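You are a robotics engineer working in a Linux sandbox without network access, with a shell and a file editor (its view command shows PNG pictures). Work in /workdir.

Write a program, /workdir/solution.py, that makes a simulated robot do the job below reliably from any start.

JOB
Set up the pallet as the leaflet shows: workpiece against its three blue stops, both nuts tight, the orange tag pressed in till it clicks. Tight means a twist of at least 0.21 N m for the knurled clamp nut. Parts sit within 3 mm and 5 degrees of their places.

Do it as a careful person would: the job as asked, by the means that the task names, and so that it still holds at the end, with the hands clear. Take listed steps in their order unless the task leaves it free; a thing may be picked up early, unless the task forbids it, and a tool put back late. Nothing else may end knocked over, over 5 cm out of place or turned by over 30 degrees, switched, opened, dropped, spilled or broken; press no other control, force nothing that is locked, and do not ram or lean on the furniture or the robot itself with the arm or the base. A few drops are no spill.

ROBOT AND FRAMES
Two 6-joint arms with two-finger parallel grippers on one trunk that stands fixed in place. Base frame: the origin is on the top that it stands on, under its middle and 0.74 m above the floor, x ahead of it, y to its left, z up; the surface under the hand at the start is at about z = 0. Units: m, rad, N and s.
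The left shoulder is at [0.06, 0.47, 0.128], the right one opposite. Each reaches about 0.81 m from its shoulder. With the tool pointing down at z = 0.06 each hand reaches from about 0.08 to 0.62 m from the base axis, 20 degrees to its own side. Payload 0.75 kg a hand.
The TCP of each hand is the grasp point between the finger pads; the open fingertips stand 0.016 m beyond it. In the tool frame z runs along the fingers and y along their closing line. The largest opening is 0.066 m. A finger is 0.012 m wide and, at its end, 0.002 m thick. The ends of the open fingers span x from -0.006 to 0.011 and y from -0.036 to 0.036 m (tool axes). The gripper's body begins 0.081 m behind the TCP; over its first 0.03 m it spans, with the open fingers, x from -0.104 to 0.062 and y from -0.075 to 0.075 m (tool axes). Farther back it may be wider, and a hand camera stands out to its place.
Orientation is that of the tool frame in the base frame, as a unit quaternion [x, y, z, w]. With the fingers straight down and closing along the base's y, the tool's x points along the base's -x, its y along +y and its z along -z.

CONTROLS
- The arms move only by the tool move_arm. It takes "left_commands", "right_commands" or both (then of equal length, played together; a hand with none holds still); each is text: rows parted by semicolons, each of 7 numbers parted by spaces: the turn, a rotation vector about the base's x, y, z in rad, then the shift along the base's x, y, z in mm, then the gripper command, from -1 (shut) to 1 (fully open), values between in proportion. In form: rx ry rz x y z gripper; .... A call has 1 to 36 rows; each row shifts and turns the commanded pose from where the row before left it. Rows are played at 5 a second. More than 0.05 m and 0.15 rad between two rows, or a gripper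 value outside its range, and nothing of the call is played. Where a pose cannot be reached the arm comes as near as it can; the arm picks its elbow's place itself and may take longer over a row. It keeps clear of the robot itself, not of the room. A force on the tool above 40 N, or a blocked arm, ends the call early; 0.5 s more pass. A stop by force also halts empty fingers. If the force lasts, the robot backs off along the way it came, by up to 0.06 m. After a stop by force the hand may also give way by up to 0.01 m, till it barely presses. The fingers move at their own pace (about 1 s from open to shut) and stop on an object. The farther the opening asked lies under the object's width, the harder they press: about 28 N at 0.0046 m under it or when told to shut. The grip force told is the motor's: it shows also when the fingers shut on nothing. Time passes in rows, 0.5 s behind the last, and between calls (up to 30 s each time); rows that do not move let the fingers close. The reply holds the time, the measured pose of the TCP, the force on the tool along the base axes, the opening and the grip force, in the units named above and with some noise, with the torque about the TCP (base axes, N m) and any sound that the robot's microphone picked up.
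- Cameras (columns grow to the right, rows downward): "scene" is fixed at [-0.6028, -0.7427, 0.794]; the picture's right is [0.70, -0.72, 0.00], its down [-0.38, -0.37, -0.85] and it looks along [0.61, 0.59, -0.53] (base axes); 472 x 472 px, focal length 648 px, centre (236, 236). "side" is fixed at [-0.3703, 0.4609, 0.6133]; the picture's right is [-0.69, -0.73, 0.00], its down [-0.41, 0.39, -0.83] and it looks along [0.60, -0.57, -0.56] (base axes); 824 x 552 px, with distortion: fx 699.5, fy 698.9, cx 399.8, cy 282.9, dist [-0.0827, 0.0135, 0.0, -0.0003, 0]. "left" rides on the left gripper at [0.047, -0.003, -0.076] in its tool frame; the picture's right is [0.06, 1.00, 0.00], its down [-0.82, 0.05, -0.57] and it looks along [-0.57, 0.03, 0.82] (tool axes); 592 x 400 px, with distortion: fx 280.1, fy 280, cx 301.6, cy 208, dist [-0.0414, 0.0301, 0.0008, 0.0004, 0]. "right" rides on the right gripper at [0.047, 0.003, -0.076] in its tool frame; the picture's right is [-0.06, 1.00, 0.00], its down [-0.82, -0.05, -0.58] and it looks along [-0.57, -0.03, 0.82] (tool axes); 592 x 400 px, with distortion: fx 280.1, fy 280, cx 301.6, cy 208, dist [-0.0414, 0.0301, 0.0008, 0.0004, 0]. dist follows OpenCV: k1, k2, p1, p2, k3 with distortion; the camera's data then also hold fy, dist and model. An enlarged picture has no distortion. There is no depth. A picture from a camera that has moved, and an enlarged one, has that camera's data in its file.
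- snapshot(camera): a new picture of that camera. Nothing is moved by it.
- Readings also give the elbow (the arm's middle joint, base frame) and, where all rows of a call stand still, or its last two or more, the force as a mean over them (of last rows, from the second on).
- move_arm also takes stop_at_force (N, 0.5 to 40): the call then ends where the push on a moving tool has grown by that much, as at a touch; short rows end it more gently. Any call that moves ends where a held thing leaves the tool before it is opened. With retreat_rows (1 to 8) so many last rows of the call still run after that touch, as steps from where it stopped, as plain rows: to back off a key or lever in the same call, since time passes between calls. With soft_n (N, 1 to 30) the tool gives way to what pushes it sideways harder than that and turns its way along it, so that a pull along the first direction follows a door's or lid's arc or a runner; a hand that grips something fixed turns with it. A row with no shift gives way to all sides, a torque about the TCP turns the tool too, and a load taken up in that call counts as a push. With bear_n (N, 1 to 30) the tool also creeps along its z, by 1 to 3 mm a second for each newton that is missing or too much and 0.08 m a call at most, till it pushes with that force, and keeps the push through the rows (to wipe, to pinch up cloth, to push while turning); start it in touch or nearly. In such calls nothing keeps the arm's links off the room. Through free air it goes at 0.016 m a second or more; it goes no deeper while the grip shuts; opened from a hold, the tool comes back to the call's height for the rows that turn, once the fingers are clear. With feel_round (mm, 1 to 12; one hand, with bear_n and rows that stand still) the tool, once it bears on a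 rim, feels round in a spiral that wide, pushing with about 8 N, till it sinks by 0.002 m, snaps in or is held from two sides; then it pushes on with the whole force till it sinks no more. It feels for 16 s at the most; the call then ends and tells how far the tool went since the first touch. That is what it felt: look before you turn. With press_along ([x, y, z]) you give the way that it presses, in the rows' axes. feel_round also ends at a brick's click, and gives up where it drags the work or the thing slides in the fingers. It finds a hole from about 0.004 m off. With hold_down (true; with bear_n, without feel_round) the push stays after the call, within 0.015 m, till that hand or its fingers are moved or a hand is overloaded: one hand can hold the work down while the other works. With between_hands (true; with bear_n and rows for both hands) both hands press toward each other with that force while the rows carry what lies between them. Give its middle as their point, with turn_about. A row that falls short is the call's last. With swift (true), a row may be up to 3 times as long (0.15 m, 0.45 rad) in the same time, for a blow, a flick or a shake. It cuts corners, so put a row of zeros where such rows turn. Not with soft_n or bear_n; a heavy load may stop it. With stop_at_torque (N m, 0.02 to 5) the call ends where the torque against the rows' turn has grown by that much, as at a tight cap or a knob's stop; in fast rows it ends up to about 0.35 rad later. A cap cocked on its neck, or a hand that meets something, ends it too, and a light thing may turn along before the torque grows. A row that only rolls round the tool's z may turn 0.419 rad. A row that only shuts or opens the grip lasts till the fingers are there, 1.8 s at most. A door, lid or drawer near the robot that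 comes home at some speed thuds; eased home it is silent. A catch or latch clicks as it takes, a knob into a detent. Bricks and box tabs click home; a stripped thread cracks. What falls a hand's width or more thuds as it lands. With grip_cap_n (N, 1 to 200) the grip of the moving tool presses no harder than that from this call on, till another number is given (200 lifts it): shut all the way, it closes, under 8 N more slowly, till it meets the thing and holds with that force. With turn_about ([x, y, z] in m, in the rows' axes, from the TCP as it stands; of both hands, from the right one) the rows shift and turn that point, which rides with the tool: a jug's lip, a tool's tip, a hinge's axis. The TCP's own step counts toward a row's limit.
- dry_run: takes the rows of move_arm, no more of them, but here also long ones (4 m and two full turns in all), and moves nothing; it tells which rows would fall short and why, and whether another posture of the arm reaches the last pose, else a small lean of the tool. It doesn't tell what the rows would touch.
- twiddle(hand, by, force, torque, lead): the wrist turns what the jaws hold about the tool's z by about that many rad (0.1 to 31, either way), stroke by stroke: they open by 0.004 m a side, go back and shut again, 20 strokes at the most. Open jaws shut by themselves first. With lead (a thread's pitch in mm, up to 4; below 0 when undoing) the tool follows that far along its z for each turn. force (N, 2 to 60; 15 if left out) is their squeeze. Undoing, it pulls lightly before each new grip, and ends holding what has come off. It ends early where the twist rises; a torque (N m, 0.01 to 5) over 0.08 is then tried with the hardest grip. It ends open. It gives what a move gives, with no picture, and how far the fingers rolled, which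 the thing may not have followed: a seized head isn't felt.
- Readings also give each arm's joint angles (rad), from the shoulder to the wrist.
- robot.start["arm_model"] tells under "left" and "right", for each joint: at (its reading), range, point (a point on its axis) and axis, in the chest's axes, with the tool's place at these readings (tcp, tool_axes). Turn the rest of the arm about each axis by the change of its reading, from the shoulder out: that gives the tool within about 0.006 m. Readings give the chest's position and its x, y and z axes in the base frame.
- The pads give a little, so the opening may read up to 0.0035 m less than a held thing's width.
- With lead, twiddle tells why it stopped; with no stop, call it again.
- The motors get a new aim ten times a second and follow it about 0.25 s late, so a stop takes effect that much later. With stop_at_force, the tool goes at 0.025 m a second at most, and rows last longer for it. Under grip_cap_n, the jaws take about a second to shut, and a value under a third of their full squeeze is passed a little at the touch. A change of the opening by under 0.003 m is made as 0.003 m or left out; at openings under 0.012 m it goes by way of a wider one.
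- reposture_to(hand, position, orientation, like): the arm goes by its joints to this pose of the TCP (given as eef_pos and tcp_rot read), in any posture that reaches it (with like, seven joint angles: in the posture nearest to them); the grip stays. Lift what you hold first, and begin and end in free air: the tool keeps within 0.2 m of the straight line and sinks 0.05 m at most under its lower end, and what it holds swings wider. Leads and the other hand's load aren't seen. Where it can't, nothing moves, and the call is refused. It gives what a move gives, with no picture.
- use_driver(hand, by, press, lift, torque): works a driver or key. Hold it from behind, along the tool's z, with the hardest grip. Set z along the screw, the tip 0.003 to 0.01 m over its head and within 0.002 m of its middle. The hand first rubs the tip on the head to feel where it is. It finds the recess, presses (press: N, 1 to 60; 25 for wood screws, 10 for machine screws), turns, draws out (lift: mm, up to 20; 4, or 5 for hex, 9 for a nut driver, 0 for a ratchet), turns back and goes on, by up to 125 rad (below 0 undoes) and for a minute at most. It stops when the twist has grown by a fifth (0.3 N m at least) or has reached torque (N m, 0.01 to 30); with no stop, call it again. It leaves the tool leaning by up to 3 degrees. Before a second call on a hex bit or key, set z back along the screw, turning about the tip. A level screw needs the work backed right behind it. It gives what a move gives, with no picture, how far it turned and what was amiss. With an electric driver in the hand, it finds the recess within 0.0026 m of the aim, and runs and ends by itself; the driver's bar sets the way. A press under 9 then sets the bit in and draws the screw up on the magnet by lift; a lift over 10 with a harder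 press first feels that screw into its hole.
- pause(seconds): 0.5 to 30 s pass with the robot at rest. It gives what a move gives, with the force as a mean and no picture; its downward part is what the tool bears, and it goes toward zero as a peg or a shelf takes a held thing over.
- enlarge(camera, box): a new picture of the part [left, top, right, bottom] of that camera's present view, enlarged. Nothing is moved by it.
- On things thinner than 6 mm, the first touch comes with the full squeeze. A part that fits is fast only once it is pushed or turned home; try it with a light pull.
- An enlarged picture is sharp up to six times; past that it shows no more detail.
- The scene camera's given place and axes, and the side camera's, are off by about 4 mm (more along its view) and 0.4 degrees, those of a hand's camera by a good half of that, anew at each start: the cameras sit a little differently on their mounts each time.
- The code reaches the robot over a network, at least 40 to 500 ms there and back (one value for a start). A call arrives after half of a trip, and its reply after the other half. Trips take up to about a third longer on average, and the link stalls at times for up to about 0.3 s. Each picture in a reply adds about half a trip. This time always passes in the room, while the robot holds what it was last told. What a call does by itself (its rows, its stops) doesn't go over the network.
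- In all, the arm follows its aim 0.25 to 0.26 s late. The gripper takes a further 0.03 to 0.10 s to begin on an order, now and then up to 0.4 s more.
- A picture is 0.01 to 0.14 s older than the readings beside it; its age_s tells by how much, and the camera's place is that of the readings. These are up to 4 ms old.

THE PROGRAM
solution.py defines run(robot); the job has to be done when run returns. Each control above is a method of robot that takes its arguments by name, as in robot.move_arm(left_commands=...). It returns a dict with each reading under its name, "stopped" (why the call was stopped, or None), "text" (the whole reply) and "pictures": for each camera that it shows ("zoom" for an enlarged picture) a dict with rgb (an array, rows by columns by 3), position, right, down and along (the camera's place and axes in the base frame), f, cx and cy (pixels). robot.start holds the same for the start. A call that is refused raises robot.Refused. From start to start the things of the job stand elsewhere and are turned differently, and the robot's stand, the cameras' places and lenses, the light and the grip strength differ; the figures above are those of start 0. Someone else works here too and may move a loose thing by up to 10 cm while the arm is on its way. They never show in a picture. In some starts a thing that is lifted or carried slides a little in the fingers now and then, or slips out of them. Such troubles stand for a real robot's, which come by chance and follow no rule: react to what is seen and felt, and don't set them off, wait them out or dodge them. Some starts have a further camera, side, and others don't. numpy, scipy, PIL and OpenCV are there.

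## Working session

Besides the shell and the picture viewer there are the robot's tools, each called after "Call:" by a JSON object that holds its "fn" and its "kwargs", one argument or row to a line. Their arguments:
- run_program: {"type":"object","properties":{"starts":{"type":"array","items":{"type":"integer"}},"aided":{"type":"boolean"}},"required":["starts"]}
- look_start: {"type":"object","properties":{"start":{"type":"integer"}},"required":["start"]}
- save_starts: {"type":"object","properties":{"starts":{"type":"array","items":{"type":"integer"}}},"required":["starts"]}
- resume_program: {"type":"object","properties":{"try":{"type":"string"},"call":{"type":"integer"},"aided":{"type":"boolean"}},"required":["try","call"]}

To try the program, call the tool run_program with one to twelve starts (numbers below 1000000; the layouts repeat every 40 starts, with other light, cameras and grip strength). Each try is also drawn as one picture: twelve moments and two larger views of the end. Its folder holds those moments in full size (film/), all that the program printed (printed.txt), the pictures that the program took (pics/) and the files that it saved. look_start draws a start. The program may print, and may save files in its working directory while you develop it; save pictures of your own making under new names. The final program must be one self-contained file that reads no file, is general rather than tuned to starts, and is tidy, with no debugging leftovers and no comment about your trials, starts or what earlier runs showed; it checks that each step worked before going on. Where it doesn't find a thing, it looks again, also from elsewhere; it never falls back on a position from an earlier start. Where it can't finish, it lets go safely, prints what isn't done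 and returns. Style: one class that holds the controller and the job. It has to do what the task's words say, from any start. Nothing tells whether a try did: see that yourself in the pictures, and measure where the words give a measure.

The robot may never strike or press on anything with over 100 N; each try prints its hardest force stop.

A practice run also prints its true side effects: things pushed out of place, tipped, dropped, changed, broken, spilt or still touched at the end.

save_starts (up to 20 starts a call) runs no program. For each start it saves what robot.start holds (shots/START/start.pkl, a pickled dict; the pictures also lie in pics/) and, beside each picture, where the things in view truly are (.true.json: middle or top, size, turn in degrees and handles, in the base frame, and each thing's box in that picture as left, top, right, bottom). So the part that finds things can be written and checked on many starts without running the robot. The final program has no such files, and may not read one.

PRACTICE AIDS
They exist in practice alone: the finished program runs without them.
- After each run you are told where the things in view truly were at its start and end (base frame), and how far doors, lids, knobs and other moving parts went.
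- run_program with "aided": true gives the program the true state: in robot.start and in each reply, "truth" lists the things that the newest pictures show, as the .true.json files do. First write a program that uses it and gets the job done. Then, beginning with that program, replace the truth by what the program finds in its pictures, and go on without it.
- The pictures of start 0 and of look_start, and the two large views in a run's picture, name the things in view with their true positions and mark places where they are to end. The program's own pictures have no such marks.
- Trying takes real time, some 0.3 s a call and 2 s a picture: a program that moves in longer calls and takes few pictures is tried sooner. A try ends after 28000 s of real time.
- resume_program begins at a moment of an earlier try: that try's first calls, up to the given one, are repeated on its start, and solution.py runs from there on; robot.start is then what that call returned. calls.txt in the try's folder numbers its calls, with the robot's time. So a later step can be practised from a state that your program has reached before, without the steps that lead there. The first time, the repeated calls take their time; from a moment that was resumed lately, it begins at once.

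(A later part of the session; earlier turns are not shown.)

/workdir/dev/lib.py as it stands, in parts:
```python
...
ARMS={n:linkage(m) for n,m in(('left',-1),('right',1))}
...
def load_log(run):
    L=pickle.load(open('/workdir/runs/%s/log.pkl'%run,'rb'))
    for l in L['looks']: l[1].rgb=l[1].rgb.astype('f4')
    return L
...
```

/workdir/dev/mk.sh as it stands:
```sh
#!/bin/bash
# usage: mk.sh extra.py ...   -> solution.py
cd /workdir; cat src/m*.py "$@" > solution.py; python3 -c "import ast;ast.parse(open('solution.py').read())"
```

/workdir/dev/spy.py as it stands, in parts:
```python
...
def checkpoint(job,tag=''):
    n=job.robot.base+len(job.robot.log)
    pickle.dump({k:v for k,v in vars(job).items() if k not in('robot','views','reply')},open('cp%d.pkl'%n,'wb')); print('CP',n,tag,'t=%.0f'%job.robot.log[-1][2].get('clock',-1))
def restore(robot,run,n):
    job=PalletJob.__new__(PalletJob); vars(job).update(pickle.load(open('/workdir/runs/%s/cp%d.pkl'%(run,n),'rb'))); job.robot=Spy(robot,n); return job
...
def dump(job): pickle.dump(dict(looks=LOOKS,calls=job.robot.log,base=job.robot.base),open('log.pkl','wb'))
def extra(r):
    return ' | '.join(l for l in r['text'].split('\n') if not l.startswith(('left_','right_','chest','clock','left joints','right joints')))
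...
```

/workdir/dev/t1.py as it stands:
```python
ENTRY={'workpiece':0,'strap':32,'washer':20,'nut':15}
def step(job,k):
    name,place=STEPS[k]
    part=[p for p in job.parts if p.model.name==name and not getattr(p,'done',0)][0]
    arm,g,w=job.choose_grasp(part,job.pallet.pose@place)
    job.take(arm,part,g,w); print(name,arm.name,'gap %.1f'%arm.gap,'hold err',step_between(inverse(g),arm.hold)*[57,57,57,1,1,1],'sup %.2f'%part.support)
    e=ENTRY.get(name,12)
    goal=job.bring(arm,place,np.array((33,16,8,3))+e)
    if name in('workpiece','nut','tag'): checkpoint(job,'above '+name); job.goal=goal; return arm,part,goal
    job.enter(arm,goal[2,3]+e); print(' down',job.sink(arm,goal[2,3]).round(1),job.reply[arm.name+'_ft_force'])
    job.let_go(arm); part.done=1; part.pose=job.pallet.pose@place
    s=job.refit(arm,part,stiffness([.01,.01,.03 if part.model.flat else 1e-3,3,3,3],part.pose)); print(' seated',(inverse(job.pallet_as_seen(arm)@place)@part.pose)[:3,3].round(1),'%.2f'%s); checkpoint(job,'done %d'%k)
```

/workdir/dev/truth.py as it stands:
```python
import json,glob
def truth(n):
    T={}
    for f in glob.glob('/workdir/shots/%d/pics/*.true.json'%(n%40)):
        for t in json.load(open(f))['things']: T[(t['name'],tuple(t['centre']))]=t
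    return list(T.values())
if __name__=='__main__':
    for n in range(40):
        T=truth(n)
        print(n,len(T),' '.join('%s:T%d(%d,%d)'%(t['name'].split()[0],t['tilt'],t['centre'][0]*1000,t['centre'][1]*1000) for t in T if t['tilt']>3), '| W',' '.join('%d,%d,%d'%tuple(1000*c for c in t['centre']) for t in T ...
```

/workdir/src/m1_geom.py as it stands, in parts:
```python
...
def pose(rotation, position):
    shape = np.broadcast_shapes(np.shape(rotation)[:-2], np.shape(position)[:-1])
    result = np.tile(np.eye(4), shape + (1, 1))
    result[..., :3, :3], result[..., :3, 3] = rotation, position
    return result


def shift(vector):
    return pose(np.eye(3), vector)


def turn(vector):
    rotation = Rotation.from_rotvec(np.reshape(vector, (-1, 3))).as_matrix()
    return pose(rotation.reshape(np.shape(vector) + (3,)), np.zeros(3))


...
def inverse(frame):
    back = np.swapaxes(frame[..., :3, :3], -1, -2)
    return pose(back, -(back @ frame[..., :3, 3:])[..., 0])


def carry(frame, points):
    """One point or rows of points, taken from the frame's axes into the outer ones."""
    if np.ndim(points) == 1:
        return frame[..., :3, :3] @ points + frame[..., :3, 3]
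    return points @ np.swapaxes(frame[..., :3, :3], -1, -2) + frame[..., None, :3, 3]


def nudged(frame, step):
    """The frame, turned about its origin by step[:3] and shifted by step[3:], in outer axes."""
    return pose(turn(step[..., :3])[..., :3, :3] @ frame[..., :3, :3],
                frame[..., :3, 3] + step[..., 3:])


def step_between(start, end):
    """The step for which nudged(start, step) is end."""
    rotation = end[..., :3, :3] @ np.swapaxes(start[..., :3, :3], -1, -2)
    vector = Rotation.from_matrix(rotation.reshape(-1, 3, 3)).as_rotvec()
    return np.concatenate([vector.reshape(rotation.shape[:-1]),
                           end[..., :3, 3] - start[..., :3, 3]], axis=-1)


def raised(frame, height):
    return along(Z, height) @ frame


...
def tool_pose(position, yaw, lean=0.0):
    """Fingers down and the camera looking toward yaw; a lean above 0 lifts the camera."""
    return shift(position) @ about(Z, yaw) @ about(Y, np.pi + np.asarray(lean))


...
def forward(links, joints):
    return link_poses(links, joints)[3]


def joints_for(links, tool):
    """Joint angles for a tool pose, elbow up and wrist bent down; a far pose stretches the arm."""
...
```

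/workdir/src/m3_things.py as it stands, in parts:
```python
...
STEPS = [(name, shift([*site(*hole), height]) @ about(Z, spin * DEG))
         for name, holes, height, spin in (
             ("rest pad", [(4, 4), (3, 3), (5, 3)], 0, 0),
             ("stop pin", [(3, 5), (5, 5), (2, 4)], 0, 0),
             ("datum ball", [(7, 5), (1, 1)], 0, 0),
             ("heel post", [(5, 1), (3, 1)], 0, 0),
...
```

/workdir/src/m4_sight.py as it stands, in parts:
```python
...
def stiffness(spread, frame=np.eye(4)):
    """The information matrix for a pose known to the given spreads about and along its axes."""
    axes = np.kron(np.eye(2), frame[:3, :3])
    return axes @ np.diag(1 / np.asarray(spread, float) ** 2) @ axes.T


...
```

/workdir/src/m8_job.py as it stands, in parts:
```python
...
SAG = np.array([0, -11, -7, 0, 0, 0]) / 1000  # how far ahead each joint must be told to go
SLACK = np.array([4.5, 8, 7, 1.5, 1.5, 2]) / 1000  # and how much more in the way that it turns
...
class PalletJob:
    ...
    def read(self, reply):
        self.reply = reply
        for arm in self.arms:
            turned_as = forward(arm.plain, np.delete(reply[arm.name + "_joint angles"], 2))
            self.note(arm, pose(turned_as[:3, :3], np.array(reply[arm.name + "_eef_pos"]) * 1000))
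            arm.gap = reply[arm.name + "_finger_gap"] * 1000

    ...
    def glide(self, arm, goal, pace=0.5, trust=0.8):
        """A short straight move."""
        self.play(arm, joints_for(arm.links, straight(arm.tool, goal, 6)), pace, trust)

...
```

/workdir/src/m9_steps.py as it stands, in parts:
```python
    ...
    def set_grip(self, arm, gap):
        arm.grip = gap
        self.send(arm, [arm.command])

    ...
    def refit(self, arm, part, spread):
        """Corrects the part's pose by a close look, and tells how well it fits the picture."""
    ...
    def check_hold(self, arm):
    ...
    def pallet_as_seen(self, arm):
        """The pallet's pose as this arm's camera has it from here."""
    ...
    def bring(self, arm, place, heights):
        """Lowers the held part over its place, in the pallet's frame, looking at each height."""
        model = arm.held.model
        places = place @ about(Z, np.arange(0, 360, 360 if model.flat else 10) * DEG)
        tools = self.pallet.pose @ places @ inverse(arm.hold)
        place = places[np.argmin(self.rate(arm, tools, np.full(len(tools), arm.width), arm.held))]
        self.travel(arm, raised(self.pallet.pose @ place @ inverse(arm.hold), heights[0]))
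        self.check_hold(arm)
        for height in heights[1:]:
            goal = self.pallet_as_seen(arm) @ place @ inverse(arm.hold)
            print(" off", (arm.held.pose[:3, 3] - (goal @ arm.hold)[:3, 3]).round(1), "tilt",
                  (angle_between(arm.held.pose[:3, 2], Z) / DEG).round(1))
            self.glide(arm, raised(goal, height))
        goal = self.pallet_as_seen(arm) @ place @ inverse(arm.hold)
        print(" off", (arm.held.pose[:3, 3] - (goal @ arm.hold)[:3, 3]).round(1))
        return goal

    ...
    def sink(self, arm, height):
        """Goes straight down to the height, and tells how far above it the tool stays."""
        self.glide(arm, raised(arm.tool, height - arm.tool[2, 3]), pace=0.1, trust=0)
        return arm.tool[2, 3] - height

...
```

Call:
{"fn": "run_program", "kwargs": {
  "starts": [0,10,15]
}}

```text
start 0: the program crashed; ended at 332 s after 220 calls; force stops 0; side effects: none; picture: runs/018_start0/film.png
truly, at the start (base frame, m): grid pallet middle [0.188, -0.051, 0.047], turned 0.0 degrees; rest pad middle [0.28, 0.134, 0.013], turned 37.0 degrees; rest pad middle [0.072, 0.181, 0.013], turned 180.0 degrees; rest pad middle [0.106, 0.129, 0.022], turned -90.0 degrees; stop pin middle [0.28, 0.241, 0.022], turned 133.0 degrees; stop pin middle [0.197, 0.098, 0.022], turned 7.0 degrees; stop pin middle [0.073, 0.129, 0.022], turned -91.0 degrees; heel post middle [0.244, 0.221, 0.038], turned -90.0 degrees; heel post middle [0.244, 0.175, 0.038], turned -90.0 degrees; datum ball middle [0.152, 0.221, 0.031], turned -90.0 degrees; datum ball middle [0.152, 0.175, 0.031], turned -90.0 degrees; aluminium workpiece middle [0.228, -0.285, 0.025], turned -126.0 degrees; strap clamp middle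 [0.135, -0.217, 0.019], turned -99.0 degrees; thick washer middle [0.072, -0.175, 0.023], turned -99.0 degrees; strap clamp middle [0.129, -0.257, 0.019], turned -99.0 degrees; thick washer middle [0.056, -0.277, 0.023], turned -99.0 degrees
truly, at the end (base frame, m): grid pallet middle [0.188, -0.051, 0.047], turned 0.0 degrees; rest pad middle [0.158, -0.051, 0.026], turned 129.0 degrees; rest pad middle [0.218, -0.051, 0.026], turned -99.0 degrees; rest pad middle [0.188, -0.021, 0.026], turned 25.0 degrees; stop pin middle [0.128, -0.02, 0.035], turned -23.0 degrees; stop pin middle [0.219, 0.009, 0.035], turned -89.0 degrees; stop pin middle [0.158, 0.009, 0.035], turned 168.0 degrees; heel post middle [0.244, 0.221, 0.038], turned -90.0 degrees; heel post middle [0.244, 0.175, 0.038], turned -90.0 degrees; datum ball middle [0.152, 0.221, 0.031], turned -90.0 degrees; datum ball middle [0.278, 0.008, 0.035], turned 68.0 degrees; aluminium workpiece middle [0.228, -0.285, 0.025], turned -126.0 degrees; strap clamp middle [0.135, -0.217, 0.019], turned -99.0 degrees; thick washer middle [0.072, -0.175, 0.023], turned -99.0 degrees; strap clamp middle [0.129, -0.257, 0.019], turned -99.0 degrees; thick washer middle [0.056, -0.277, 0.023], turned -99.0 degrees
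01, -0.0104] | stopped in row 5 (left hand): it sank and bears again, or is held from two sides; the commanded pose is now the measured one
 down 1.1 [-1.4, 4.3, -0.7]
 seated [-0.1 -0.1  0.8] 0.77
CP 124 done 2 t=-1
stop pin left gap 14.7 hold err [ 0.79  0.02  0.35 -0.64 -1.09 -0.22] sup 0.90
 off [-1.3 -0.5 42.9] tilt 0.9
 off [ 0.4 -1.2 25.6] tilt 0.3
 off [-0.2 -0.9 20.9] tilt 0.5
 off [-0.2 -1.6 15.6]
 short 5.5 [0.9, 2.6, 11.4]
 felt -12.5 the left tool went since the first touch: [0.0011, 0.0043, -0.0122] | stopped in row 5 (left hand): it sank and bears again, or is held from two sides; the commanded pose is now the measured one
 down -0.5 [1.1, -0.1, -1.1]
 seated [0.1 0.5 0.6] 0.85
CP 149 done 3 t=-1
stop pin left gap 14.9 hold err [ 0.88  0.09  0.18  1.31 -1.12  0.14] sup 0.83
 off [-0.9 -0.5 44.1] tilt 1.1
 off [-0.6 -2.  29.2] tilt 0.2
 off [-0.5 -1.  20.1] tilt 0.4
 off [ 0.8 -0.6 14.8]
 short -2.8 [-0.3, 0.5, 0.5]
 down 0.3 [-0.2, 0.4, 6.0]
 seated [0.1 0.3 0.2] 0.78
CP 173 done 4 t=-1
stop pin left gap 14.7 hold err [-0.4   0.03  0.38 -0.4  -0.61 -0.04] sup 0.94
 off [ 0.6  1.3 41.3] tilt 0.8
 off [-1.3 -0.  25.4] tilt 0.1
 off [-1.1  0.  21. ] tilt 0.1
 off [-1.1 -0.4 15.2]
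 short 2.5 [-0.3, 2.5, 4.9]
 down -1.2 [-0.4, 2.0, 0.0]
 seated [-0.3  0.3  0.4] 0.88
CP 196 done 5 t=-1
datum ball left gap 14.7 hold err [-0.11  0.33  0.21  0.18 -0.76  0.68] sup 0.87
 off [-1.7 -0.2 41. ] tilt 0.7
 off [ 0.7 -0.  28.4] tilt 0.7
 off [-1.6  1.4 18.4] tilt 0.4
 off [-0.8 -1.  15. ]
 short 5.1 [-0.8, 2.0, 5.4]
 felt -11.2 the left tool went since the first touch: [0.0002, 0.0005, -0.0105] | stopped in row 5 (left hand): it sank and bears again, or is held from two sides; the commanded pose is now the measured one
 down 0.8 [-0.8, 0.1, -1.2]
 seated [ 0.3  0.4 -1. ] 0.76
CP 220 done 6 t=-1
Traceback (most recent call last):
  File "solution.py", line 1366, in run
    for k in range(11): step(job,k)
                        ~~~~^^^^^^^
  File "solution.py", line 1354, in step
    arm,g,w=job.choose_grasp(part,job.pallet.pose@place)
            ~~~~~~~~~~~~~~~~^^^^^^^^^^^^^^^^^^^^^^^^^^^^
  File "solution.py", line 1215, in choose_grasp
    raise RuntimeError(f"no way to take the {part.model.name}")
RuntimeError: no way to take the datum ball

start 10: the program ran to its end; ended at 464 s after 304 calls; force stops 0; side effects: workpiece is still touched; picture: runs/018_start10/film.png
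truly, at the start (base frame, m): grid pallet middle [0.145, -0.04, 0.047], turned -90.0 degrees; rest pad middle [0.071, 0.241, 0.013], turned -107.0 degrees; rest pad middle [0.106, 0.175, 0.022], turned -90.0 degrees; rest pad middle [0.106, 0.129, 0.022], turned -90.0 degrees; stop pin middle [0.277, 0.244, 0.022], turned 45.0 degrees; stop pin middle [0.198, 0.175, 0.031], turned -90.0 degrees; stop pin middle [0.198, 0.129, 0.031], turned -90.0 degrees; heel post middle [0.244, 0.221, 0.038], turned -90.0 degrees; heel post middle [0.244, 0.175, 0.038], turned -90.0 degrees; datum ball middle [0.177, 0.253, 0.022], turned 138.0 degrees; datum ball middle [0.152, 0.175, 0.031], turned -90.0 degrees; aluminium workpiece middle [0.211, -0.298, 0.025], turned 101.0 degrees; strap clamp middle [0.108, -0.255, 0.019], turned -87.0 degrees; thick washer middle [0.038, -0.227, 0.023], turned -87.0 degrees; strap clamp middle [0.11, -0.295, 0.019], turned -87.0 degrees; thick washer middle [0.043, -0.331, 0.023], turned -87.0 degrees
truly, at the end (base frame, m): grid pallet middle [0.145, -0.04, 0.047], turned -90.0 degrees; rest pad middle [0.145, -0.07, 0.026], turned -34.0 degrees; rest pad middle [0.149, -0.011, 0.033], turned 145.0 degrees; rest pad middle [0.175, -0.04, 0.026], turned 124.0 degrees; stop pin middle [0.205, -0.01, 0.035], turned -36.0 degrees; stop pin middle [0.205, -0.07, 0.035], turned 49.0 degrees; stop pin middle [0.175, 0.021, 0.035], turned 56.0 degrees; heel post middle [0.085, -0.07, 0.042], turned 165.0 degrees; heel post middle [0.085, -0.01, 0.042], turned -19.0 degrees; datum ball middle [0.085, 0.05, 0.035], turned -74.0 degrees; datum ball middle [0.205, -0.13, 0.035], turned 111.0 degrees; aluminium workpiece middle [0.168, -0.037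, 0.058], turned -90.0 degrees; strap clamp middle [0.108, -0.255, 0.019], turned -87.0 degrees; thick washer middle [0.038, -0.227, 0.023], turned -87.0 degrees; strap clamp middle [0.11, -0.295, 0.019], turned -87.0 degrees; thick washer middle [0.043, -0.331, 0.023], turned -87.0 degrees
6
 off [-0.3 -0.2 16.9] tilt 0.5
 off [-0.7  0.3 10.7]
 short 1.7 [0.7, -3.4, 0.7]
 down 3.0 [0.5, -1.1, 0.5]
 seated [-0.   0.1  0. ] 0.82
CP 168 done 4 t=-1
stop pin left gap 14.6 hold err [-0.13  0.15 -0.09  0.7  -0.69  0.04] sup 0.92
 off [-0.3  1.1 43. ] tilt 0.9
 off [-1.5 -1.2 28.2] tilt 0.4
 off [-0.7 -0.  19.5] tilt 0.6
 off [-2.  -0.7 15.1]
 short 5.5 [-0.3, 0.8, 11.2]
 felt -13.3 the left tool went since the first touch: [0.0008, 0.0025, -0.0128] | stopped in row 5 (left hand): it sank and bears again, or is held from two sides; the commanded pose is now the measured one
 down 1.2 [-0.3, 1.6, -2.0]
 seated [-0.1  0.   0.2] 0.88
CP 192 done 5 t=-1
datum ball left gap 15.0 hold err [ 0.18  0.06 -0.1   0.73 -0.78 -0.46] sup 0.89
 off [ 0.5 -3.6 40.6] tilt 0.8
 off [-0.8  2.1 18.4] tilt 1.8
 off [-1.7 -0.2 18.9] tilt 0.5
 off [-0.6  0.  18.1]
 short 5.5 [-0.8, 2.5, 0.5]
 felt -10.8 the left tool went since the first touch: [-0.0001, 0.0006, -0.0104] | stopped in row 5 (left hand): it sank and bears again, or is held from two sides; the commanded pose is now the measured one
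 down 2.3 [-1.0, 5.5, -1.8]
 seated [0.3 0.1 1.5] 0.82
CP 216 done 6 t=-1
datum ball left gap 14.6 hold err [ 0.13  0.15 -0.11  0.21 -0.74  1.21] sup 0.89
 off [-0.2  0.2 44.8] tilt 0.9
 off [-0.5 -0.6 28.1] tilt 0.3
 off [-1.5 -0.6 18.8] tilt 0.4
 off [-0.4  0.3 14.4]
 short 3.6 [-0.5, 2.9, 8.3]
 felt -12.5 the left tool went since the first touch: [0.0, 0.0001, -0.01] | stopped in row 5 (left hand): it sank and bears again, or is held from two sides; the commanded pose is now the measured one
 down -0.5 [-0.3, 0.2, -0.8]
 seated [-0.2  0.2 -0.8] 0.77
CP 240 done 7 t=-1
heel post left gap 17.0 hold err [-0.12  0.03  0.31 -0.4  -0.63  0.02] sup 0.65
 off [-0.3  0.6 39.1] tilt 1.0
 off [ 2.5 -1.6 27.1] tilt 0.2
 off [-0.1 -1.8 20.4] tilt 0.1
 off [-0.3 -1.2 17.8]
 short -1.5 [0.4, -0.9, -0.1]
 down 1.3 [0.3, -1.5, 0.5]
 seated [ 0.1 -0.1  0.2] 0.78
CP 263 done 8 t=-1
heel post left gap 17.0 hold err [-0.02 -0.57  0.38 -0.27 -0.74 -0.3 ] sup 0.84
 off [-0.3  0.6 42.6] tilt 0.8
 off [ 0.9  0.7 27.1] tilt 0.4
 off [-1.3 -1.2 21.1] tilt 0.4
 off [-0.9  0.1 15.5]
 short 0.2 [0.8, -0.2, 0.1]
 down 0.3 [0.4, -1.3, 0.6]
 seated [-0.2 -0.1  0.2] 0.79
CP 286 done 9 t=-1
workpiece right gap 57.8 hold err [-0.31 -0.04 -0.1   0.65 -0.24 -0.  ] sup 0.81
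 off [-0.7 -1.8 26.1] tilt 1.3
 off [-2.   0.4 17.1] tilt 0.3
 off [-0.1  0.9  9.4] tilt 0.2
 off [-0.   1.7  6.5]
CP 304 above workpiece t=-1

start 15: the program ran to its end; ended at 435 s after 313 calls; force stops 0; side effects: workpiece is still touched; pallet plate is still touched; picture: runs/018_start15/film.png
truly, at the start (base frame, m): grid pallet middle [0.145, -0.04, 0.047], turned -90.0 degrees; rest pad middle [0.106, 0.221, 0.022], turned -90.0 degrees; rest pad middle [0.106, 0.175, 0.022], turned -90.0 degrees; rest pad middle [0.106, 0.129, 0.022], turned -90.0 degrees; stop pin middle [0.278, 0.171, 0.022], turned -34.0 degrees; stop pin middle [0.198, 0.175, 0.031], turned -90.0 degrees; stop pin middle [0.198, 0.129, 0.031], turned -90.0 degrees; heel post middle [0.244, 0.221, 0.038], turned -90.0 degrees; heel post middle [0.244, 0.175, 0.038], turned -90.0 degrees; datum ball middle [0.16, 0.254, 0.022], turned -75.0 degrees; datum ball middle [0.152, 0.175, 0.031], turned -90.0 degrees; aluminium workpiece middle [0.206, -0.318, 0.025], turned -102.0 degrees; strap clamp middle [0.115, -0.252, 0.019], turned -96.0 degrees; thick washer middle [0.05, -0.213, 0.023], turned -96.0 degrees; strap clamp middle [0.111, -0.292, 0.019], turned -96.0 degrees; thick washer middle [0.039, -0.316, 0.023], turned -96.0 degrees
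truly, at the end (base frame, m): grid pallet middle [0.145, -0.04, 0.047], turned -90.0 degrees; rest pad middle [0.145, -0.07, 0.026], turned 140.0 degrees; rest pad middle [0.145, -0.01, 0.026], turned 20.0 degrees; rest pad middle [0.175, -0.04, 0.026], turned 125.0 degrees; stop pin middle [0.205, -0.07, 0.035], turned -33.0 degrees; stop pin middle [0.205, -0.01, 0.035], turned 68.0 degrees; stop pin middle [0.175, 0.02, 0.035], turned 32.0 degrees; heel post middle [0.085, -0.07, 0.042], turned 142.0 degrees; heel post middle [0.085, -0.01, 0.042], turned -7.0 degrees; datum ball middle [0.085, 0.05, 0.035], turned -100.0 degrees; datum ball middle [0.262, -0.048, 0.008], turned 95.0 degrees; aluminium workpiece middle [0.168, -0.04, 0.055], turned -90.0 degrees; strap clamp middle [0.115, -0.252, 0.019], turned -96.0 degrees; thick washer middle [0.05, -0.213, 0.023], turned -96.0 degrees; strap clamp middle [0.111, -0.292, 0.019], turned -96.0 degrees; thick washer middle [0.039, -0.316, 0.023], turned -96.0 degrees
 felt -12.7 the left tool went since the first touch: [0.0, 0.0004, -0.0099] | stopped in row 5 (left hand): it sank and bears again, or is held from two sides; the commanded pose is now the measured one
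 down 2.2 [-1.2, 5.1, -1.2]
 seated [-0.1 -0.  -0. ] 0.78
CP 173 done 4 t=-1
stop pin left gap 14.7 hold err [ 0.02  0.07 -0.36 -1.32 -0.25  1.73] sup 0.79
 off [-0.3  1.1 42.7] tilt 1.0
 off [-0.8 -0.  28. ] tilt 0.4
 off [ 0.6 -0.9 20. ] tilt 0.4
 off [ 0.  -0.  14.8]
 short 3.4 [0.0, 0.6, 6.5]
 felt -14.6 the left tool went since the first touch: [-0.0005, 0.0032, -0.012] | stopped in row 5 (left hand): it sank and bears again, or is held from two sides; the commanded pose is now the measured one
 down 1.2 [-1.0, 1.4, -1.9]
 seated [ 0.  -0.1  0.1] 0.80
CP 198 done 5 t=-1
datum ball left gap 14.7 hold err [ 0.03 -0.01  0.13  0.36 -0.36 -1.21] sup 0.92
 off [-3.5 31.8 33.9] tilt 0.1
 off [-4.7 32.1 14.1] tilt 1.6
 off [-3.3 27.  12. ] tilt 0.4
 off [-3.3 25.8 18.2]
 short 4.9 [0.3, -1.3, 7.9]
 felt -1.2 the left tool went since the first touch: [0.0011, -0.0015, -0.0001]
 down 10.8 [-0.3, 0.9, 9.4]
 seated [-1.7 -1.8 -1.8] 0.09
CP 222 done 6 t=-1
datum ball left gap 14.7 hold err [ 0.15  0.18 -0.07 -1.62 -0.26  2.68] sup 0.84
 off [ 0.4  1.9 43.8] tilt 0.5
 off [ 2.1 -0.3 28.1] tilt 0.2
 off [ 1.5  1.7 20.1] tilt 0.5
 off [ 1.4  0.4 15.5]
 short 0.9 [-0.9, -0.6, 0.4]
 down 0.6 [-0.5, -0.5, -0.3]
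 seated [ 0.1 -0.2 -0. ] 0.74
CP 248 done 7 t=-1
heel post left gap 16.7 hold err [ 0.07 -0.05  0.74  0.54 -0.32 -0.26] sup 0.72
 off [-0.3  0.3 42. ] tilt 0.8
 off [ 1.1  0.6 21.6] tilt 0.5
 off [ 0.8  0.3 19.2] tilt 0.3
 off [ 0.8 -1.3 16.4]
 short 4.8 [-0.2, 1.6, 0.9]
 felt -11.9 the left tool went since the first touch: [-0.0002, 0.0006, -0.0103] | stopped in row 5 (left hand): it sank and bears again, or is held from two sides; the commanded pose is now the measured one
 down 0.1 [-0.2, -1.2, 2.6]
 seated [0.3 0.  0.3] 0.76
CP 272 done 8 t=-1
heel post left gap 16.9 hold err [ 0.47 -0.36  0.19 -0.67 -0.49 -0.82] sup 0.85
 off [-1.8  2.  41.3] tilt 1.0
 off [ 0.1 -0.1 27.5] tilt 0.4
 off [ 1.2 -0.3 21.2] tilt 0.4
 off [ 0.2 -0.5 16.5]
 short -0.8 [0.4, 0.3, -0.2]
 down 0.4 [0.7, -0.2, -0.6]
 seated [-0.1 -0.3  0.2] 0.86
CP 295 done 9 t=-1
workpiece right gap 57.6 hold err [-0.46  0.25  0.02 -1.25 -1.1  -0.85] sup 0.73
 off [-3.6 -1.2 26.6] tilt 1.1
 off [-0.  -2.9 13.1] tilt 0.2
 off [-0.3 -0.4 11. ] tilt 0.5
 off [-0.4 -0.9  4.3]
CP 313 above workpiece t=-1
```

```bash
cd /workdir; cat > dev/b1.py <<'E'
exec(open('/workdir/dev/lib.py').read())
def track(run):
    L=load_log(run); out=[]; cmd={}; st=pickle.load(open('/workdir/shots/%s/start.pkl'%run.split('start')[1],'rb'))
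    def rd(r,h):
        q=np.delete(r[h+'_joint angles'],2); return pose(forward(ARMS[h],q)[:3,:3],np.array(r[h+'_eef_pos'])*1000),q
    last={}
    for h in ARMS: R,q=rd(st,h); cmd[h]=tool_pose(R[:3,3]+8*Z,0); last[h]=(R,q)
    ep={'left':0,'right':0}
    for k,(n,kw,r) in enumerate(L['calls'],1):
        if n!='move_arm': continue
        h='left' if 'left_commands' in kw else 'right'; rows=np.array([x.split() for x in kw[h+'_commands'].split(';')],float); path=[cmd[h]]
        for row in rows: path.append(nudged(path[-1],row[:6]))
        R,q=rd(r,h); cmd[h]=path[-1]
        out.append(Record(k=k,h=h,ep=ep[h],path=np.array(path),qc=joints_for(ARMS[h],np.array(path)),q=q,q0=last[h][1],R=R,r=r,kw=kw,rows=rows,F=np.array(r[h+'_ft_force'])))
        last[h]=(R,q)
        if r['stopped'] or 'bear_n' in kw: cmd[h]=R; ep[h]+=1
    return out
if __name__=='__main__':
    run,a,b=sys.argv[1],int(sys.argv[2]),int(sys.argv[3])
    for m in track(run):
        if a<=m.k<=b: print(m.k,m.h[0],m.ep,len(m.rows),'dcmd',((m.qc[-1]-m.qc[0])*1000).round().astype(int),'dq',((m.q-m.q0)*1000).round().astype(int),'lag',((m.qc[-1]-m.q)*1000).round().astype(int),'Fz',m.F[2],'B' if 'bear_n' in m.kw else '')
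E
python3 dev/b1.py 018_start10 169 216; grep -n -B3 -A12 "rest pad left" runs/018_start10/printed.txt | sed -n 1,45p | cut -c1-150; python3 dev/b1.py 018_start15 205 216;  python3 - <<'E'
exec(open('/workdir/dev/lib.py').read())
L=load_log('018_start15'); print(L['calls'][208][2].get('text'),L['calls'][207][2].get('text'))
E
```

```text
169 l 2 24 dcmd [ -155  -611  1006    78  -332 -2796] dq [ -118  -655  1057    28  -359 -2758] lag [-22 -25  42  26 -47 -16] Fz -0.3 
171 l 2 5 dcmd [  11   50   76  -14 -137   13] dq [   0   23   81  -18 -135   21] lag [-10   2  36  30 -49 -24] Fz 1.0 
173 l 2 5 dcmd [  2  43  22   8 -61 -13] dq [  1  42  24   4 -61 -12] lag [ -9   4  35  34 -50 -25] Fz 0.6 
174 l 2 1 dcmd [0 0 0 0 0 0] dq [ 0  0  4  2 -5  0] lag [ -9   4  31  32 -45 -25] Fz 5.4 
175 l 2 5 dcmd [ -1 -78 -61   0 110   3] dq [  0 -53 -55   0 110   2] lag [-10 -21  25  32 -44 -23] Fz -2.4 
177 l 2 22 dcmd [ 153  276 -442  -66  181 2626] dq [ 128  273 -459   -7  197 2569] lag [ 16 -18  42 -27 -61  33] Fz 0.1 
180 l 2 4 dcmd [ -9   6  58   7 -76  -4] dq [  0   5  44   7 -72  -2] lag [  6 -18  56 -27 -65  32] Fz 0.7 
182 l 2 4 dcmd [ -2   7  19  -4 -28  -1] dq [  0   3  23  -4 -29  -1] lag [  4 -14  52 -26 -64  32] Fz 0.2 
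184 l 2 2 dcmd [ -5  14 -21  14   6  -5] dq [ -4  16 -11  12   7  -4] lag [  4 -16  42 -24 -65  31] Fz -0.9 
186 l 2 6 dcmd [  1  15  23   2 -24   0] dq [ -2   4   9   5 -19  -2] lag [  6  -5  55 -27 -70  33] Fz 11.2 
187 l 2 5 dcmd [0 0 0 0 0 0] dq [  4  -2  49 -17 -67  26] lag [  2  -3   6 -10  -3   7] Fz -0.1 B
188 l 3 4 dcmd [ -5 -21 -16   1   5  -2] dq [ 0  0 -9  2 13 -8] lag [ -4 -21  -7  -1  -8   7] Fz -2.0 
189 l 3 1 dcmd [0 0 0 0 0 0] dq [ 0 -5 -2  0 -7  2] lag [ -4 -16  -5  -1  -1   5] Fz -1.5 
190 l 3 5 dcmd [ -2 -50 -57   2  96  -8] dq [ -2 -48 -59   2  92  -9] lag [ -4 -17  -3  -1   4   6] Fz -1.1 
193 l 3 20 dcmd [  -41  -288   482    -5    31 -2140] dq [  -49  -277   440    15    84 -2159] lag [  4 -28  39 -20 -49  25] Fz -0.5 
195 l 3 5 dcmd [  19   44   92  -21 -143   36] dq [   6   19   96  -19 -143   35] lag [ 17  -3  36 -22 -49  25] Fz 2.0 
197 l 3 5 dcmd [  3  34  37   0 -65  -9] dq [  3  33  38   0 -65 -11] lag [ 17  -2  34 -22 -50  28] Fz 0.6 
198 l 3 1 dcmd [0 0 0 0 0 0] dq [ 2  0  0 -2  0  4] lag [ 15  -2  34 -20 -50  24] Fz 5.0 
199 l 3 5 dcmd [  0 -86 -59  -2 118  -1] dq [  0 -63 -45  -1 112  -4] lag [ 15 -25  20 -20 -44  27] Fz -2.1 
201 l 3 25 dcmd [   62   880 -1507   -12   323 -2747] dq [   78   931 -1620   -58   361 -2724] lag [ -1 -76 133  25 -82   5] Fz 0.5 
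204 l 3 4 dcmd [  1 -49 120  -5 -78  13] dq [  2 -44 154  -4 -92  15] lag [ -2 -81  99  24 -67   2] Fz -0.7 
206 l 3 4 dcmd [-10 -12  25   6 -33   1] dq [  0 -28  56   4 -53   4] lag [-12 -65  68  26 -47  -1] Fz -0.7 
208 l 3 2 dcmd [-2 22  2 -4 -6 -1] dq [ 0  0  3 -2 -3  2] lag [-14 -44  67  24 -50  -3] Fz -0.8 
210 l 3 6 dcmd [  1   8  24  -1 -32   4] dq [  0   4  14  -3 -26   1] lag [-13 -40  77  26 -57  -1] Fz 0.5 
211 l 3 5 dcmd [0 0 0 0 0 0] dq [  0 -16  65  -2 -58   7] lag [-13 -24  12  28   1  -8] Fz 3.2 B
212 l 4 4 dcmd [-4 -3  3 -2 -5  2] dq [ 0  0 -4  2  5 -7] lag [ -4  -2   8  -4 -11  10] Fz -1.8 
213 l 4 1 dcmd [0 0 0 0 0 0] dq [  0   0   5  -6 -12   4] lag [-4 -2  3  2  1  6] Fz 0.6 
214 l 4 5 dcmd [ 13 -69 -31  -4  67  -4] dq [  4 -44 -38   0  77  -7] lag [  5 -27  10  -1  -9   9] Fz -1.6 
1-CP 50 survey t=-1
2:rest pad left gap 18.7 hold err [ 0.2  -0.55 -0.13  1.04 -0.76  0.94] sup 0.95
3- off [-1.2 -1.5 41.6] tilt 0.5
4- off [-0.8 -0.5 28.5] tilt 0.1
5- off [ 0.8 -0.2 18.3] tilt 0.3
6- off [-0.3 -1.4 16.4]
7- short 5.9 [0.6, 1.4, 10.4]
8- felt -12.9 the left tool went since the first touch: [-0.0005, 0.0039, -0.0125] | stopped in row 5 (left hand): it sank and bears again, or is held
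9- down 2.1 [-0.2, 2.8, -1.8]
10- seated [-0.   0.3  0.9] 0.81
11-CP 75 done 0 t=-1
12:rest pad left gap 18.7 hold err [ 0.02 -0.58  0.34  0.93 -0.73 -0.95] sup 0.96
13- off [ 0.5 -1.6 42.3] tilt 0.6
14- off [ 1.  -0.2 26.8] tilt 0.2
15- off [-0.5 -0.4 19.9] tilt 0.5
16- off [-1.9 -1.9 14.6]
17- short 5.9 [-0.2, 2.3, 6.5]
18- felt -7.5 the left tool went since the first touch: [0.0065, 0.002, -0.0072] | stopped in row 5 (left hand): it sank and bears again, or is held f
19- down 4.8 [-0.8, 2.1, 1.6]
20- seated [2.6 5.5 4.7] 0.44
21-CP 99 done 1 t=-1
22:rest pad left gap 18.7 hold err [ 0.36 -0.32  0.37  0.57 -0.8   0.82] sup 0.73
23- off [-1.9  0.1 41.9] tilt 0.5
24- off [ 0.2 -0.  26.8] tilt 0.5
25- off [ 0.5 -0.2 21. ] tilt 0.2
26- off [-0.5  0.6 12.9]
27- short 1.1 [-0.7, -0.5, 1.5]
28- down 0.8 [0.8, -2.2, 3.7]
29- seated [-0.2  0.   0.8] 0.94
30-CP 122 done 2 t=-1
31-stop pin left gap 15.0 hold err [ 0.15 -0.94  0.27 -0.11 -0.87 -1.12] sup 0.92
32- off [ 0.3  1.2 40. ] tilt 1.2
33- off [-1.2 -2.4 27.4] tilt 0.4
34- off [-0.7 -0.9 20.4] tilt 0.1
205 l 6 5 dcmd [  0 -86 -59  -1 118   9] dq [  0 -61 -47  -1 116   7] lag [ 11 -28  22 -15 -47  17] Fz -2.1 
207 l 6 18 dcmd [  132   893 -1499  -145   455 -1515] dq [  141  1012 -1771  -175   584 -1522] lag [   2 -148  294   15 -176   24] Fz -0.9 
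210 l 6 4 dcmd [  3  35  -8  -5  -6 -17] dq [  4  44 -16  -3   0 -21] lag [   1 -157  302   14 -183   27] Fz -0.2 
212 l 6 4 dcmd [  1 -12  -2  -4 -20  14] dq [  0  14 -19  -4 -14  10] lag [   3 -183  319   13 -189   32] Fz -1.1 
214 l 6 2 dcmd [ 0  3  2  1 -9  0] dq [  3 -40  57  -3 -29  11] lag [   0 -140  263   17 -169   21] Fz -0.3 
216 l 6 6 dcmd [ -3  -7  48   3 -41   8] dq [  0 -30  82   1 -61  14] lag [  -3 -117  230   19 -149   16] Fz 7.9 
taken 1.94 times; it has an f, cx and cy of its own
```

```bash
cd /workdir; cat > dev/b2.py <<'E'
import sys; __name__='x'; exec(open('/workdir/dev/b1.py').read())
for run,ks in (('018_start15',(207,210,212,214)),('018_start10',(201,204,206,208))):
    for m in track(run):
        if m.k in ks: print(m.k,m.q,m.R[:3,3].round(),'|',' | '.join(l for l in m.r['text'].split('\n') if not l.startswith(('left_','right_','chest','clock'))))
# per-epoch offset of the command
for run in ('018_start10','018_start15','018_start0'):
    T=[m for m in track(run) if m.h=='left']; prev=None
    for ep in range(T[-1].ep+1):
        M=[m for m in T if m.ep==ep]; start=M[0].path[0]
        G=[m for m in M if len(m.rows)>=4 and abs(m.F).max()<2.2 and 'bear_n' not in m.kw and m.q[2]>.8]
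        def res(d):
            r=[]
            for m in G:
                rel=m.path[-1][:3,:3]@start[:3,:3].T
                C=pose(rel@turn(d[:3]/1000)[:3,:3]@start[:3,:3],m.path[-1][:3,3]+d[3:])
                way=np.sign(m.qc[-1]-m.qc[-4]); ok=abs(m.q-m.q0)>.015
                r.append(((joints_for(ARMS['left'],C)-m.q-SAG-way*SLACK)*1000*ok))
            return np.ravel(r)
        if len(G)>3:
            s=least_squares(res,np.zeros(6),loss='soft_l1',f_scale=3); r=s.fun.reshape(-1,6)
            print(run[4:],ep,len(G),'delta',s.x.round(),'old cmd-reading',(step_between(prev.R,prev.path[-1])*[1e3,1e3,1e3,1,1,1]).round() if prev else '','rms',np.sqrt((r**2).sum(0)/(r!=0).sum(0)).round())
        prev=M[-1]
E
python3 dev/b2.py
```

```text
207 [ 1.36  1.11  0.24 -0.13  1.84 -1.49] [203. -90.  76.] | left joints allow a turn about the tool's z of: [1.571, -4.538]
210 [ 1.37  1.15  0.23 -0.13  1.84 -1.51] [202. -89.  56.] | left joints allow a turn about the tool's z of: [1.396, -4.538]
212 [ 1.37  1.17  0.21 -0.14  1.83 -1.5 ] [203. -94.  53.] | left joints allow a turn about the tool's z of: [1.571, -4.538]
214 [ 1.37  1.13  0.27 -0.14  1.8  -1.49] [203. -95.  59.] | left joints allow a turn about the tool's z of: [1.571, -4.538]
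201 [ 1.37  1.03  0.38 -0.07  1.55 -2.72] [ 198. -133.   83.] | left joints allow a turn about the tool's z of: [0.349, -5.76]
204 [ 1.37  0.99  0.54 -0.08  1.46 -2.7 ] [ 198. -128.   62.] | left joints allow a turn about the tool's z of: [0.349, -5.76]
206 [ 1.37  0.96  0.59 -0.07  1.41 -2.7 ] [ 197. -131.   62.] | left joints allow a turn about the tool's z of: [0.349, -5.76]
208 [ 1.37  0.96  0.59 -0.08  1.41 -2.7 ] [ 198. -130.   62.] | left joints allow a turn about the tool's z of: [0.349, -5.76]
start10 0 12 delta [-4.  1. -2. -1.  1.  1.] old cmd-reading  rms [1. 4. 3. 2. 2. 3.]
start10 1 7 delta [-23.  -6. -19.  -2.  -4.  12.] old cmd-reading [13.  8. -4.  4. -6. 12.] rms [1. 7. 4. 0. 3. 2.]
start10 2 29 delta [-26.  -2. -10.   1.  -5.  12.] old cmd-reading [ 2. 13. -8. -5.  1. -4.] rms [2. 6. 3. 3. 3. 2.]
start10 3 6 delta [-23.  -4.  -9.   0.  -3.   8.] old cmd-reading [ 2. -9.  0.  1.  2. -0.] rms [0. 4. 2. 1. 2. 4.]
start10 4 5 delta [-30.  -8. -10.   0.  -3.  16.] old cmd-reading [-16.  24.   6.   2.   2.  11.] rms [1. 3. 1. 0. 1. 0.]
start10 5 20 delta [-22.   1.  -8.  -0.  -4.   7.] old cmd-reading [  7. -27.   8.   1.   1.  -5.] rms [4. 6. 4. 3. 4. 4.]
start15 0 9 delta [-11.  -4. -13.  -0.  -0.   1.] old cmd-reading  rms [2. 3. 3. 3. 2. 4.]
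start15 1 8 delta [-26.  -6.  -2.   2.  -4.  11.] old cmd-reading [ 2.  6.  2.  2. -5. 13.] rms [ 1.  7.  4. nan  3.  5.]
start15 2 6 delta [-20.  -8.  -8.   1.  -4.  10.] old cmd-reading [  7. -41.   6.  -3.   1.   2.] rms [0. 7. 2. 2. 2. 0.]
start15 3 8 delta [-32.  -6.  -5.   1.  -4.  13.] old cmd-reading [-41.  13.   5.  -1.   1.   1.] rms [ 3.  7.  3. nan  3.  4.]
start15 4 4 delta [-11. -33. 112.  -3.  -4.   8.] old cmd-reading [33. -2. -5.  2. -1. -0.] rms [nan  6.  2. nan  2. nan]
start15 5 6 delta [-30. -11.  -5.   0.  -3.  13.] old cmd-reading [ 2. 16.  2. -1.  1. 10.] rms [1. 4. 4. 0. 4. 5.]
start15 6 5 delta [-16.  15. -14.   5.  -2.   7.] old cmd-reading [  9. -24.   3.   1.  -2.   1.] rms [ 0.  4.  3. nan  1.  1.]
start15 7 15 delta [-0.  4.  8.  0.  1. -0.] old cmd-reading [-23.  12.   9.  -3.   2.   0.] rms [4. 5. 3. 4. 3. 4.]
start15 8 11 delta [-31.  -5.  -6.   0.  -3.  11.] old cmd-reading [-23.  -8.  -3.   2.  -3.  17.] rms [3. 6. 3. 1. 3. 5.]
start0 0 11 delta [-9. -8. -9.  1.  0.  1.] old cmd-reading  rms [3. 4. 4. 3. 3. 3.]
start0 1 8 delta [-27.  -8.  -8.   0.  -5.  10.] old cmd-reading [-14.  12.   2.  -3.  -4.  10.] rms [1. 6. 5. 3. 3. 0.]
start0 3 9 delta [-27.  -7.  -7.   2.  -4.  12.] old cmd-reading [-41.   4.  13.   1.   1.   5.] rms [2. 5. 4. 0. 4. 4.]
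start0 4 21 delta [-25.  -6. -11.   0.  -4.  10.] old cmd-reading [14. 15.  6. -4. -2. -1.] rms [2. 7. 4. 3. 4. 5.]/workdir/dev/b2.py:21: RuntimeWarning: invalid value encountered in divide
  print(run[4:],ep,len(G),'delta',s.x.round(),'old cmd-reading',(step_between(prev.R,prev.path[-1])*[1e3,1e3,1e3,1,1,1]).round() if prev else '','rms',np.sqrt((r**2).sum(0)/(r!=0).sum(0)).round())
```

```bash
cd /workdir; cat > dev/b3.py <<'E'
import sys; __name__='x'; exec(open('/workdir/dev/b1.py').read())
def feats(q):
    q2,q3,q5=q[...,1],q[...,2],q[...,4]*np.cos(q[...,3])
    return np.stack([np.sin(q2+.196),np.sin(q2+q3),np.sin(q2+q3+q5)],-1)
def sag(q,th):
    f=feats(q); z=f[...,0]*0
    return np.stack([z,f@th[:3],f[...,1:]@th[3:5],z,f[...,2]*th[5],z],-1)/1000
EP=[]
for run in sys.argv[1:]:
    for h in ARMS:
        T=[m for m in track(run) if m.h==h]
        for ep in range(T[-1].ep+1):
            M=[m for m in T if m.ep==ep and 'bear_n' not in m.kw]
            if len(M)>3: EP.append(M)
def cmds(M,d):
    start=M[0].path[0]; P=np.concatenate([m.path for m in M])
    C=pose(P[:,:3,:3]@start[:3,:3].T@turn(d[:3]/1000)[:3,:3]@start[:3,:3],P[:,:3,3]+d[3:])
    return np.split(joints_for(ARMS[M[0].h],C),np.cumsum([len(m.path) for m in M])[:-1])
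def sim(M,d,th):
    out=[]
    for m,Q in zip(M,cmds(M,d)):
        if abs(m.F).max()>2.6 or m.q[2]<.75 or len(m.rows)==1 or (m.r[m.h+'_finger_gap']>.05 and m.r[m.h+'_grip_force']>5): continue
        q=m.q0; S=sag(Q,th); F=th[6:12]/1000+abs(S)*th[12]
        for c,s,f in zip(Q[1:],S[1:],F[1:]): q=np.clip(q,c-s-f,c-s+f)
        out.append((m,(q-m.q)*1000))
    return out
th0=np.array([-8,-8,-3,-7,-3,-3,4.5,8,7,1.5,1.5,2,0.])
def d0(M,th):
    if M[0].ep==0: return np.zeros(6)
    q=M[0].q0; A=ARMS[M[0].h]; return step_between(forward(A,q),forward(A,q+sag(q,th)))*[1e3,1e3,1e3,1,1,1]
D=[d0(M,th0) for M in EP]; th=th0
for it in range(3):
    th=least_squares(lambda t:np.concatenate([e for M,d in zip(EP,D) for m,e in sim(M,d,t)]),th,loss='soft_l1',f_scale=2,diff_step=None,max_nfev=6).x
    D=[least_squares(lambda d:np.concatenate([e for m,e in sim(M,d,th)]+[(d-d0(M,th))/np.array([5,5,5,2,2,2])*(5 if M[0].ep==0 else 1)]),d,loss='soft_l1',f_scale=2,max_nfev=5).x for M,d in zip(EP,D)]
print(th); print(np.array([d-d0(M,th) for M,d in zip(EP,D) if M[0].ep]).mean(0),np.array([d-d0(M,th) for M,d in zip(EP,D) if M[0].ep]).std(0))
R=[x for M,d in zip(EP,D) for x in sim(M,d,th)]
for lo,hi in((2,2),(3,6),(7,40)):
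    E=np.array([e for m,e in R if lo<=len(m.rows)<=hi]); C=np.array([step_between(forward(ARMS[m.h],m.q),forward(ARMS[m.h],m.q+e/1000))[3:] for m,e in R if lo<=len(m.rows)<=hi])
    print(lo,hi,len(E),'mean',E.mean(0),'rms',np.sqrt((E**2).mean(0)),'mm',np.sqrt((C**2).mean(0)))
pickle.dump((th,[(m.k,m.q,m.q0,len(m.rows),e) for m,e in R]),open('/tmp/hyst.pkl','wb'))
E
time python3 dev/b3.py 018_start10 018_start15 018_start0
```

```text
[-18.65 -10.82  -0.95  -7.05  -1.71  -4.56   5.25   4.57   4.85   1.44   2.4    6.56   0.33]
[ 5.55  1.73  0.25 -0.23  0.41 -3.73] [6.81 2.08 3.17 0.35 0.95 3.92]
2 2 26 mean [ 0.11  0.1  -1.09  0.91  0.14 -0.68] rms [1.08 1.21 2.7  2.09 2.72 3.07] mm [0.42 0.8  0.86]
3 6 177 mean [ 0.31 -0.44 -0.74  0.51 -0.99  0.23] rms [2.04 2.13 3.11 2.05 3.39 3.28] mm [0.65 0.84 1.04]
7 40 91 mean [-0.43 -0.18 -0.55  0.68 -0.79  0.02] rms [2.27 2.4  3.39 2.33 3.34 3.55] mm [0.77 0.81 0.9 ]
real	0m22.109s
user	0m22.427s
sys	0m1.314s
```

```bash
cd /workdir; sed -i 's/(d-d0(M,th))\/np.array(\[5,5,5,2,2,2\])\*(5 if M\[0\].ep==0 else 1)/(d-d0(M,th))\/np.array([5,5,5,2,2,2])*(1 if M[0].ep==0 else 8)/; s/for it in range(3):/for it in range(1):/' dev/b3.py
python3 - <<'E'
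s=open('/workdir/dev/b3.py').read()
a=s.index('D=[d0(M,th0)'); b=s.index('R=[x for')
s=s[:a]+'''D0=[np.zeros(6) for M in EP]; th=th0
for it in range(3):
    th=least_squares(lambda t:np.concatenate([e for M,d in zip(EP,D0) for m,e in sim(M,d+d0(M,t),t)]),th,loss='soft_l1',f_scale=2,max_nfev=8).x
    D0=[least_squares(lambda d:np.concatenate([e for m,e in sim(M,d+d0(M,th),th)]+[d/np.array([5,5,5,2,2,2])*(1 if M[0].ep==0 else 3)]),d,loss='soft_l1',f_scale=2,max_nfev=5).x for M,d in zip(EP,D0)]
D=[d+d0(M,th) for M,d in zip(EP,D0)]; A=np.array([d for M,d in zip(EP,D0) if M[0].ep]); print(th,A.mean(0),A.std(0),[d for M,d in zip(EP,D0) if not M[0].ep])
'''+s[b:]
open('/workdir/dev/b3.py','w').write(s)
E
python3 dev/b3.py 018_start10 018_start15 018_start0
cat > dev/t2.py <<'E'
def st(job,arm,tag): print(tag,'t%.0f'%job.reply['clock'],carry(inverse(job.pallet.pose),arm.tool[:3,3]).round(1),job.reply[arm.name+'_ft_force'],job.reply[arm.name+'_ft_torque'],'gap %.1f'%arm.gap,extra(job.reply))
def run(robot):
    job=restore(robot,'018_start15',313); job.read(job.robot.pause(seconds=.5)); arm=job.arms[1]; part=arm.held; place=STEPS[10][1]
    try:
        goal=job.pallet_as_seen(arm)@place@inverse(arm.hold); st(job,arm,'a')
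        print(job.sink(arm,goal[2,3]+1)); st(job,arm,'down')
        job.glide(arm,shift(job.pallet.pose[:3,:3]@[-7,7,-1])@arm.tool,pace=.1,trust=0); st(job,arm,'pressed')
        job.check_hold(arm); print((inverse(job.pallet_as_seen(arm)@place)@part.pose)[:3])
        job.sink(arm,goal[2,3]-2); st(job,arm,'down')
        arm.held=None; job.set_grip(arm,66); st(job,arm,'open')
        job.glide(arm,raised(goal,40),trust=0,pace=.2); st(job,arm,'up'); part.done=1
        job.refit(arm,part,stiffness([.01,.01,.03,3,3,3],part.pose)); print((inverse(job.pallet_as_seen(arm)@place)@part.pose)[:3]); checkpoint(job,'workpiece')
        for k in range(11,16): step(job,k)
    finally: dump(job)
E
sed -i 's/print(" off"/0 and print(" off"/;' src/m9_steps.py; python3 - <<'E'
p='/workdir/src/m9_steps.py'; s=open(p).read()
s=s.replace('        0 and print(" off", (arm.held.pose[:3, 3] - (goal @ arm.hold)[:3, 3]).round(1))','        print(" off", (arm.held.pose[:3, 3] - (goal @ arm.hold)[:3, 3]).round(1))')
open(p,'w').write(s)
E
dev/mk.sh dev/spy.py dev/t1.py dev/t2.py
```

```text
[ -7.75 -11.3   -1.18 -10.55  -5.17  -1.63   4.9    3.48   2.69   1.29   1.17   7.07   0.39] [ 1.52  0.83  0.74 -0.09  0.03 -1.  ] [6.27 2.15 3.13 0.27 0.87 3.32] [array([-3.59,  1.53,  4.75, -0.97,  1.08,  0.82]), array([ 3.6 ,  1.92,  6.63, -1.41, -0.32, -0.29]), array([-10.6 ,  -4.89,  -6.7 ,  -0.41,  -0.38,   1.12]), array([ 3.62, -0.17,  6.7 ,  0.09, -0.48,  0.84]), array([-9.39, -8.48, -3.47,  0.69,  0.19,  1.19]), array([ 3.35,  0.82,  8.6 ,  0.61,  0.53, -0.2 ])]
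2 2 26 mean [ 0.14 -0.31 -1.47  0.99  0.69 -0.73] rms [1.07 1.34 3.17 2.07 2.98 3.11] mm [0.41 0.78 1.2 ]
3 6 177 mean [ 0.36 -1.05 -0.82  0.58 -0.62  0.18] rms [2.09 2.97 3.18 2.04 2.86 3.2 ] mm [0.67 0.84 1.55]
7 40 91 mean [-0.29 -0.01  0.13  0.69 -0.37 -0.15] rms [2.27 3.5  3.36 2.4  3.17 3.49] mm [0.77 0.78 1.23]
```

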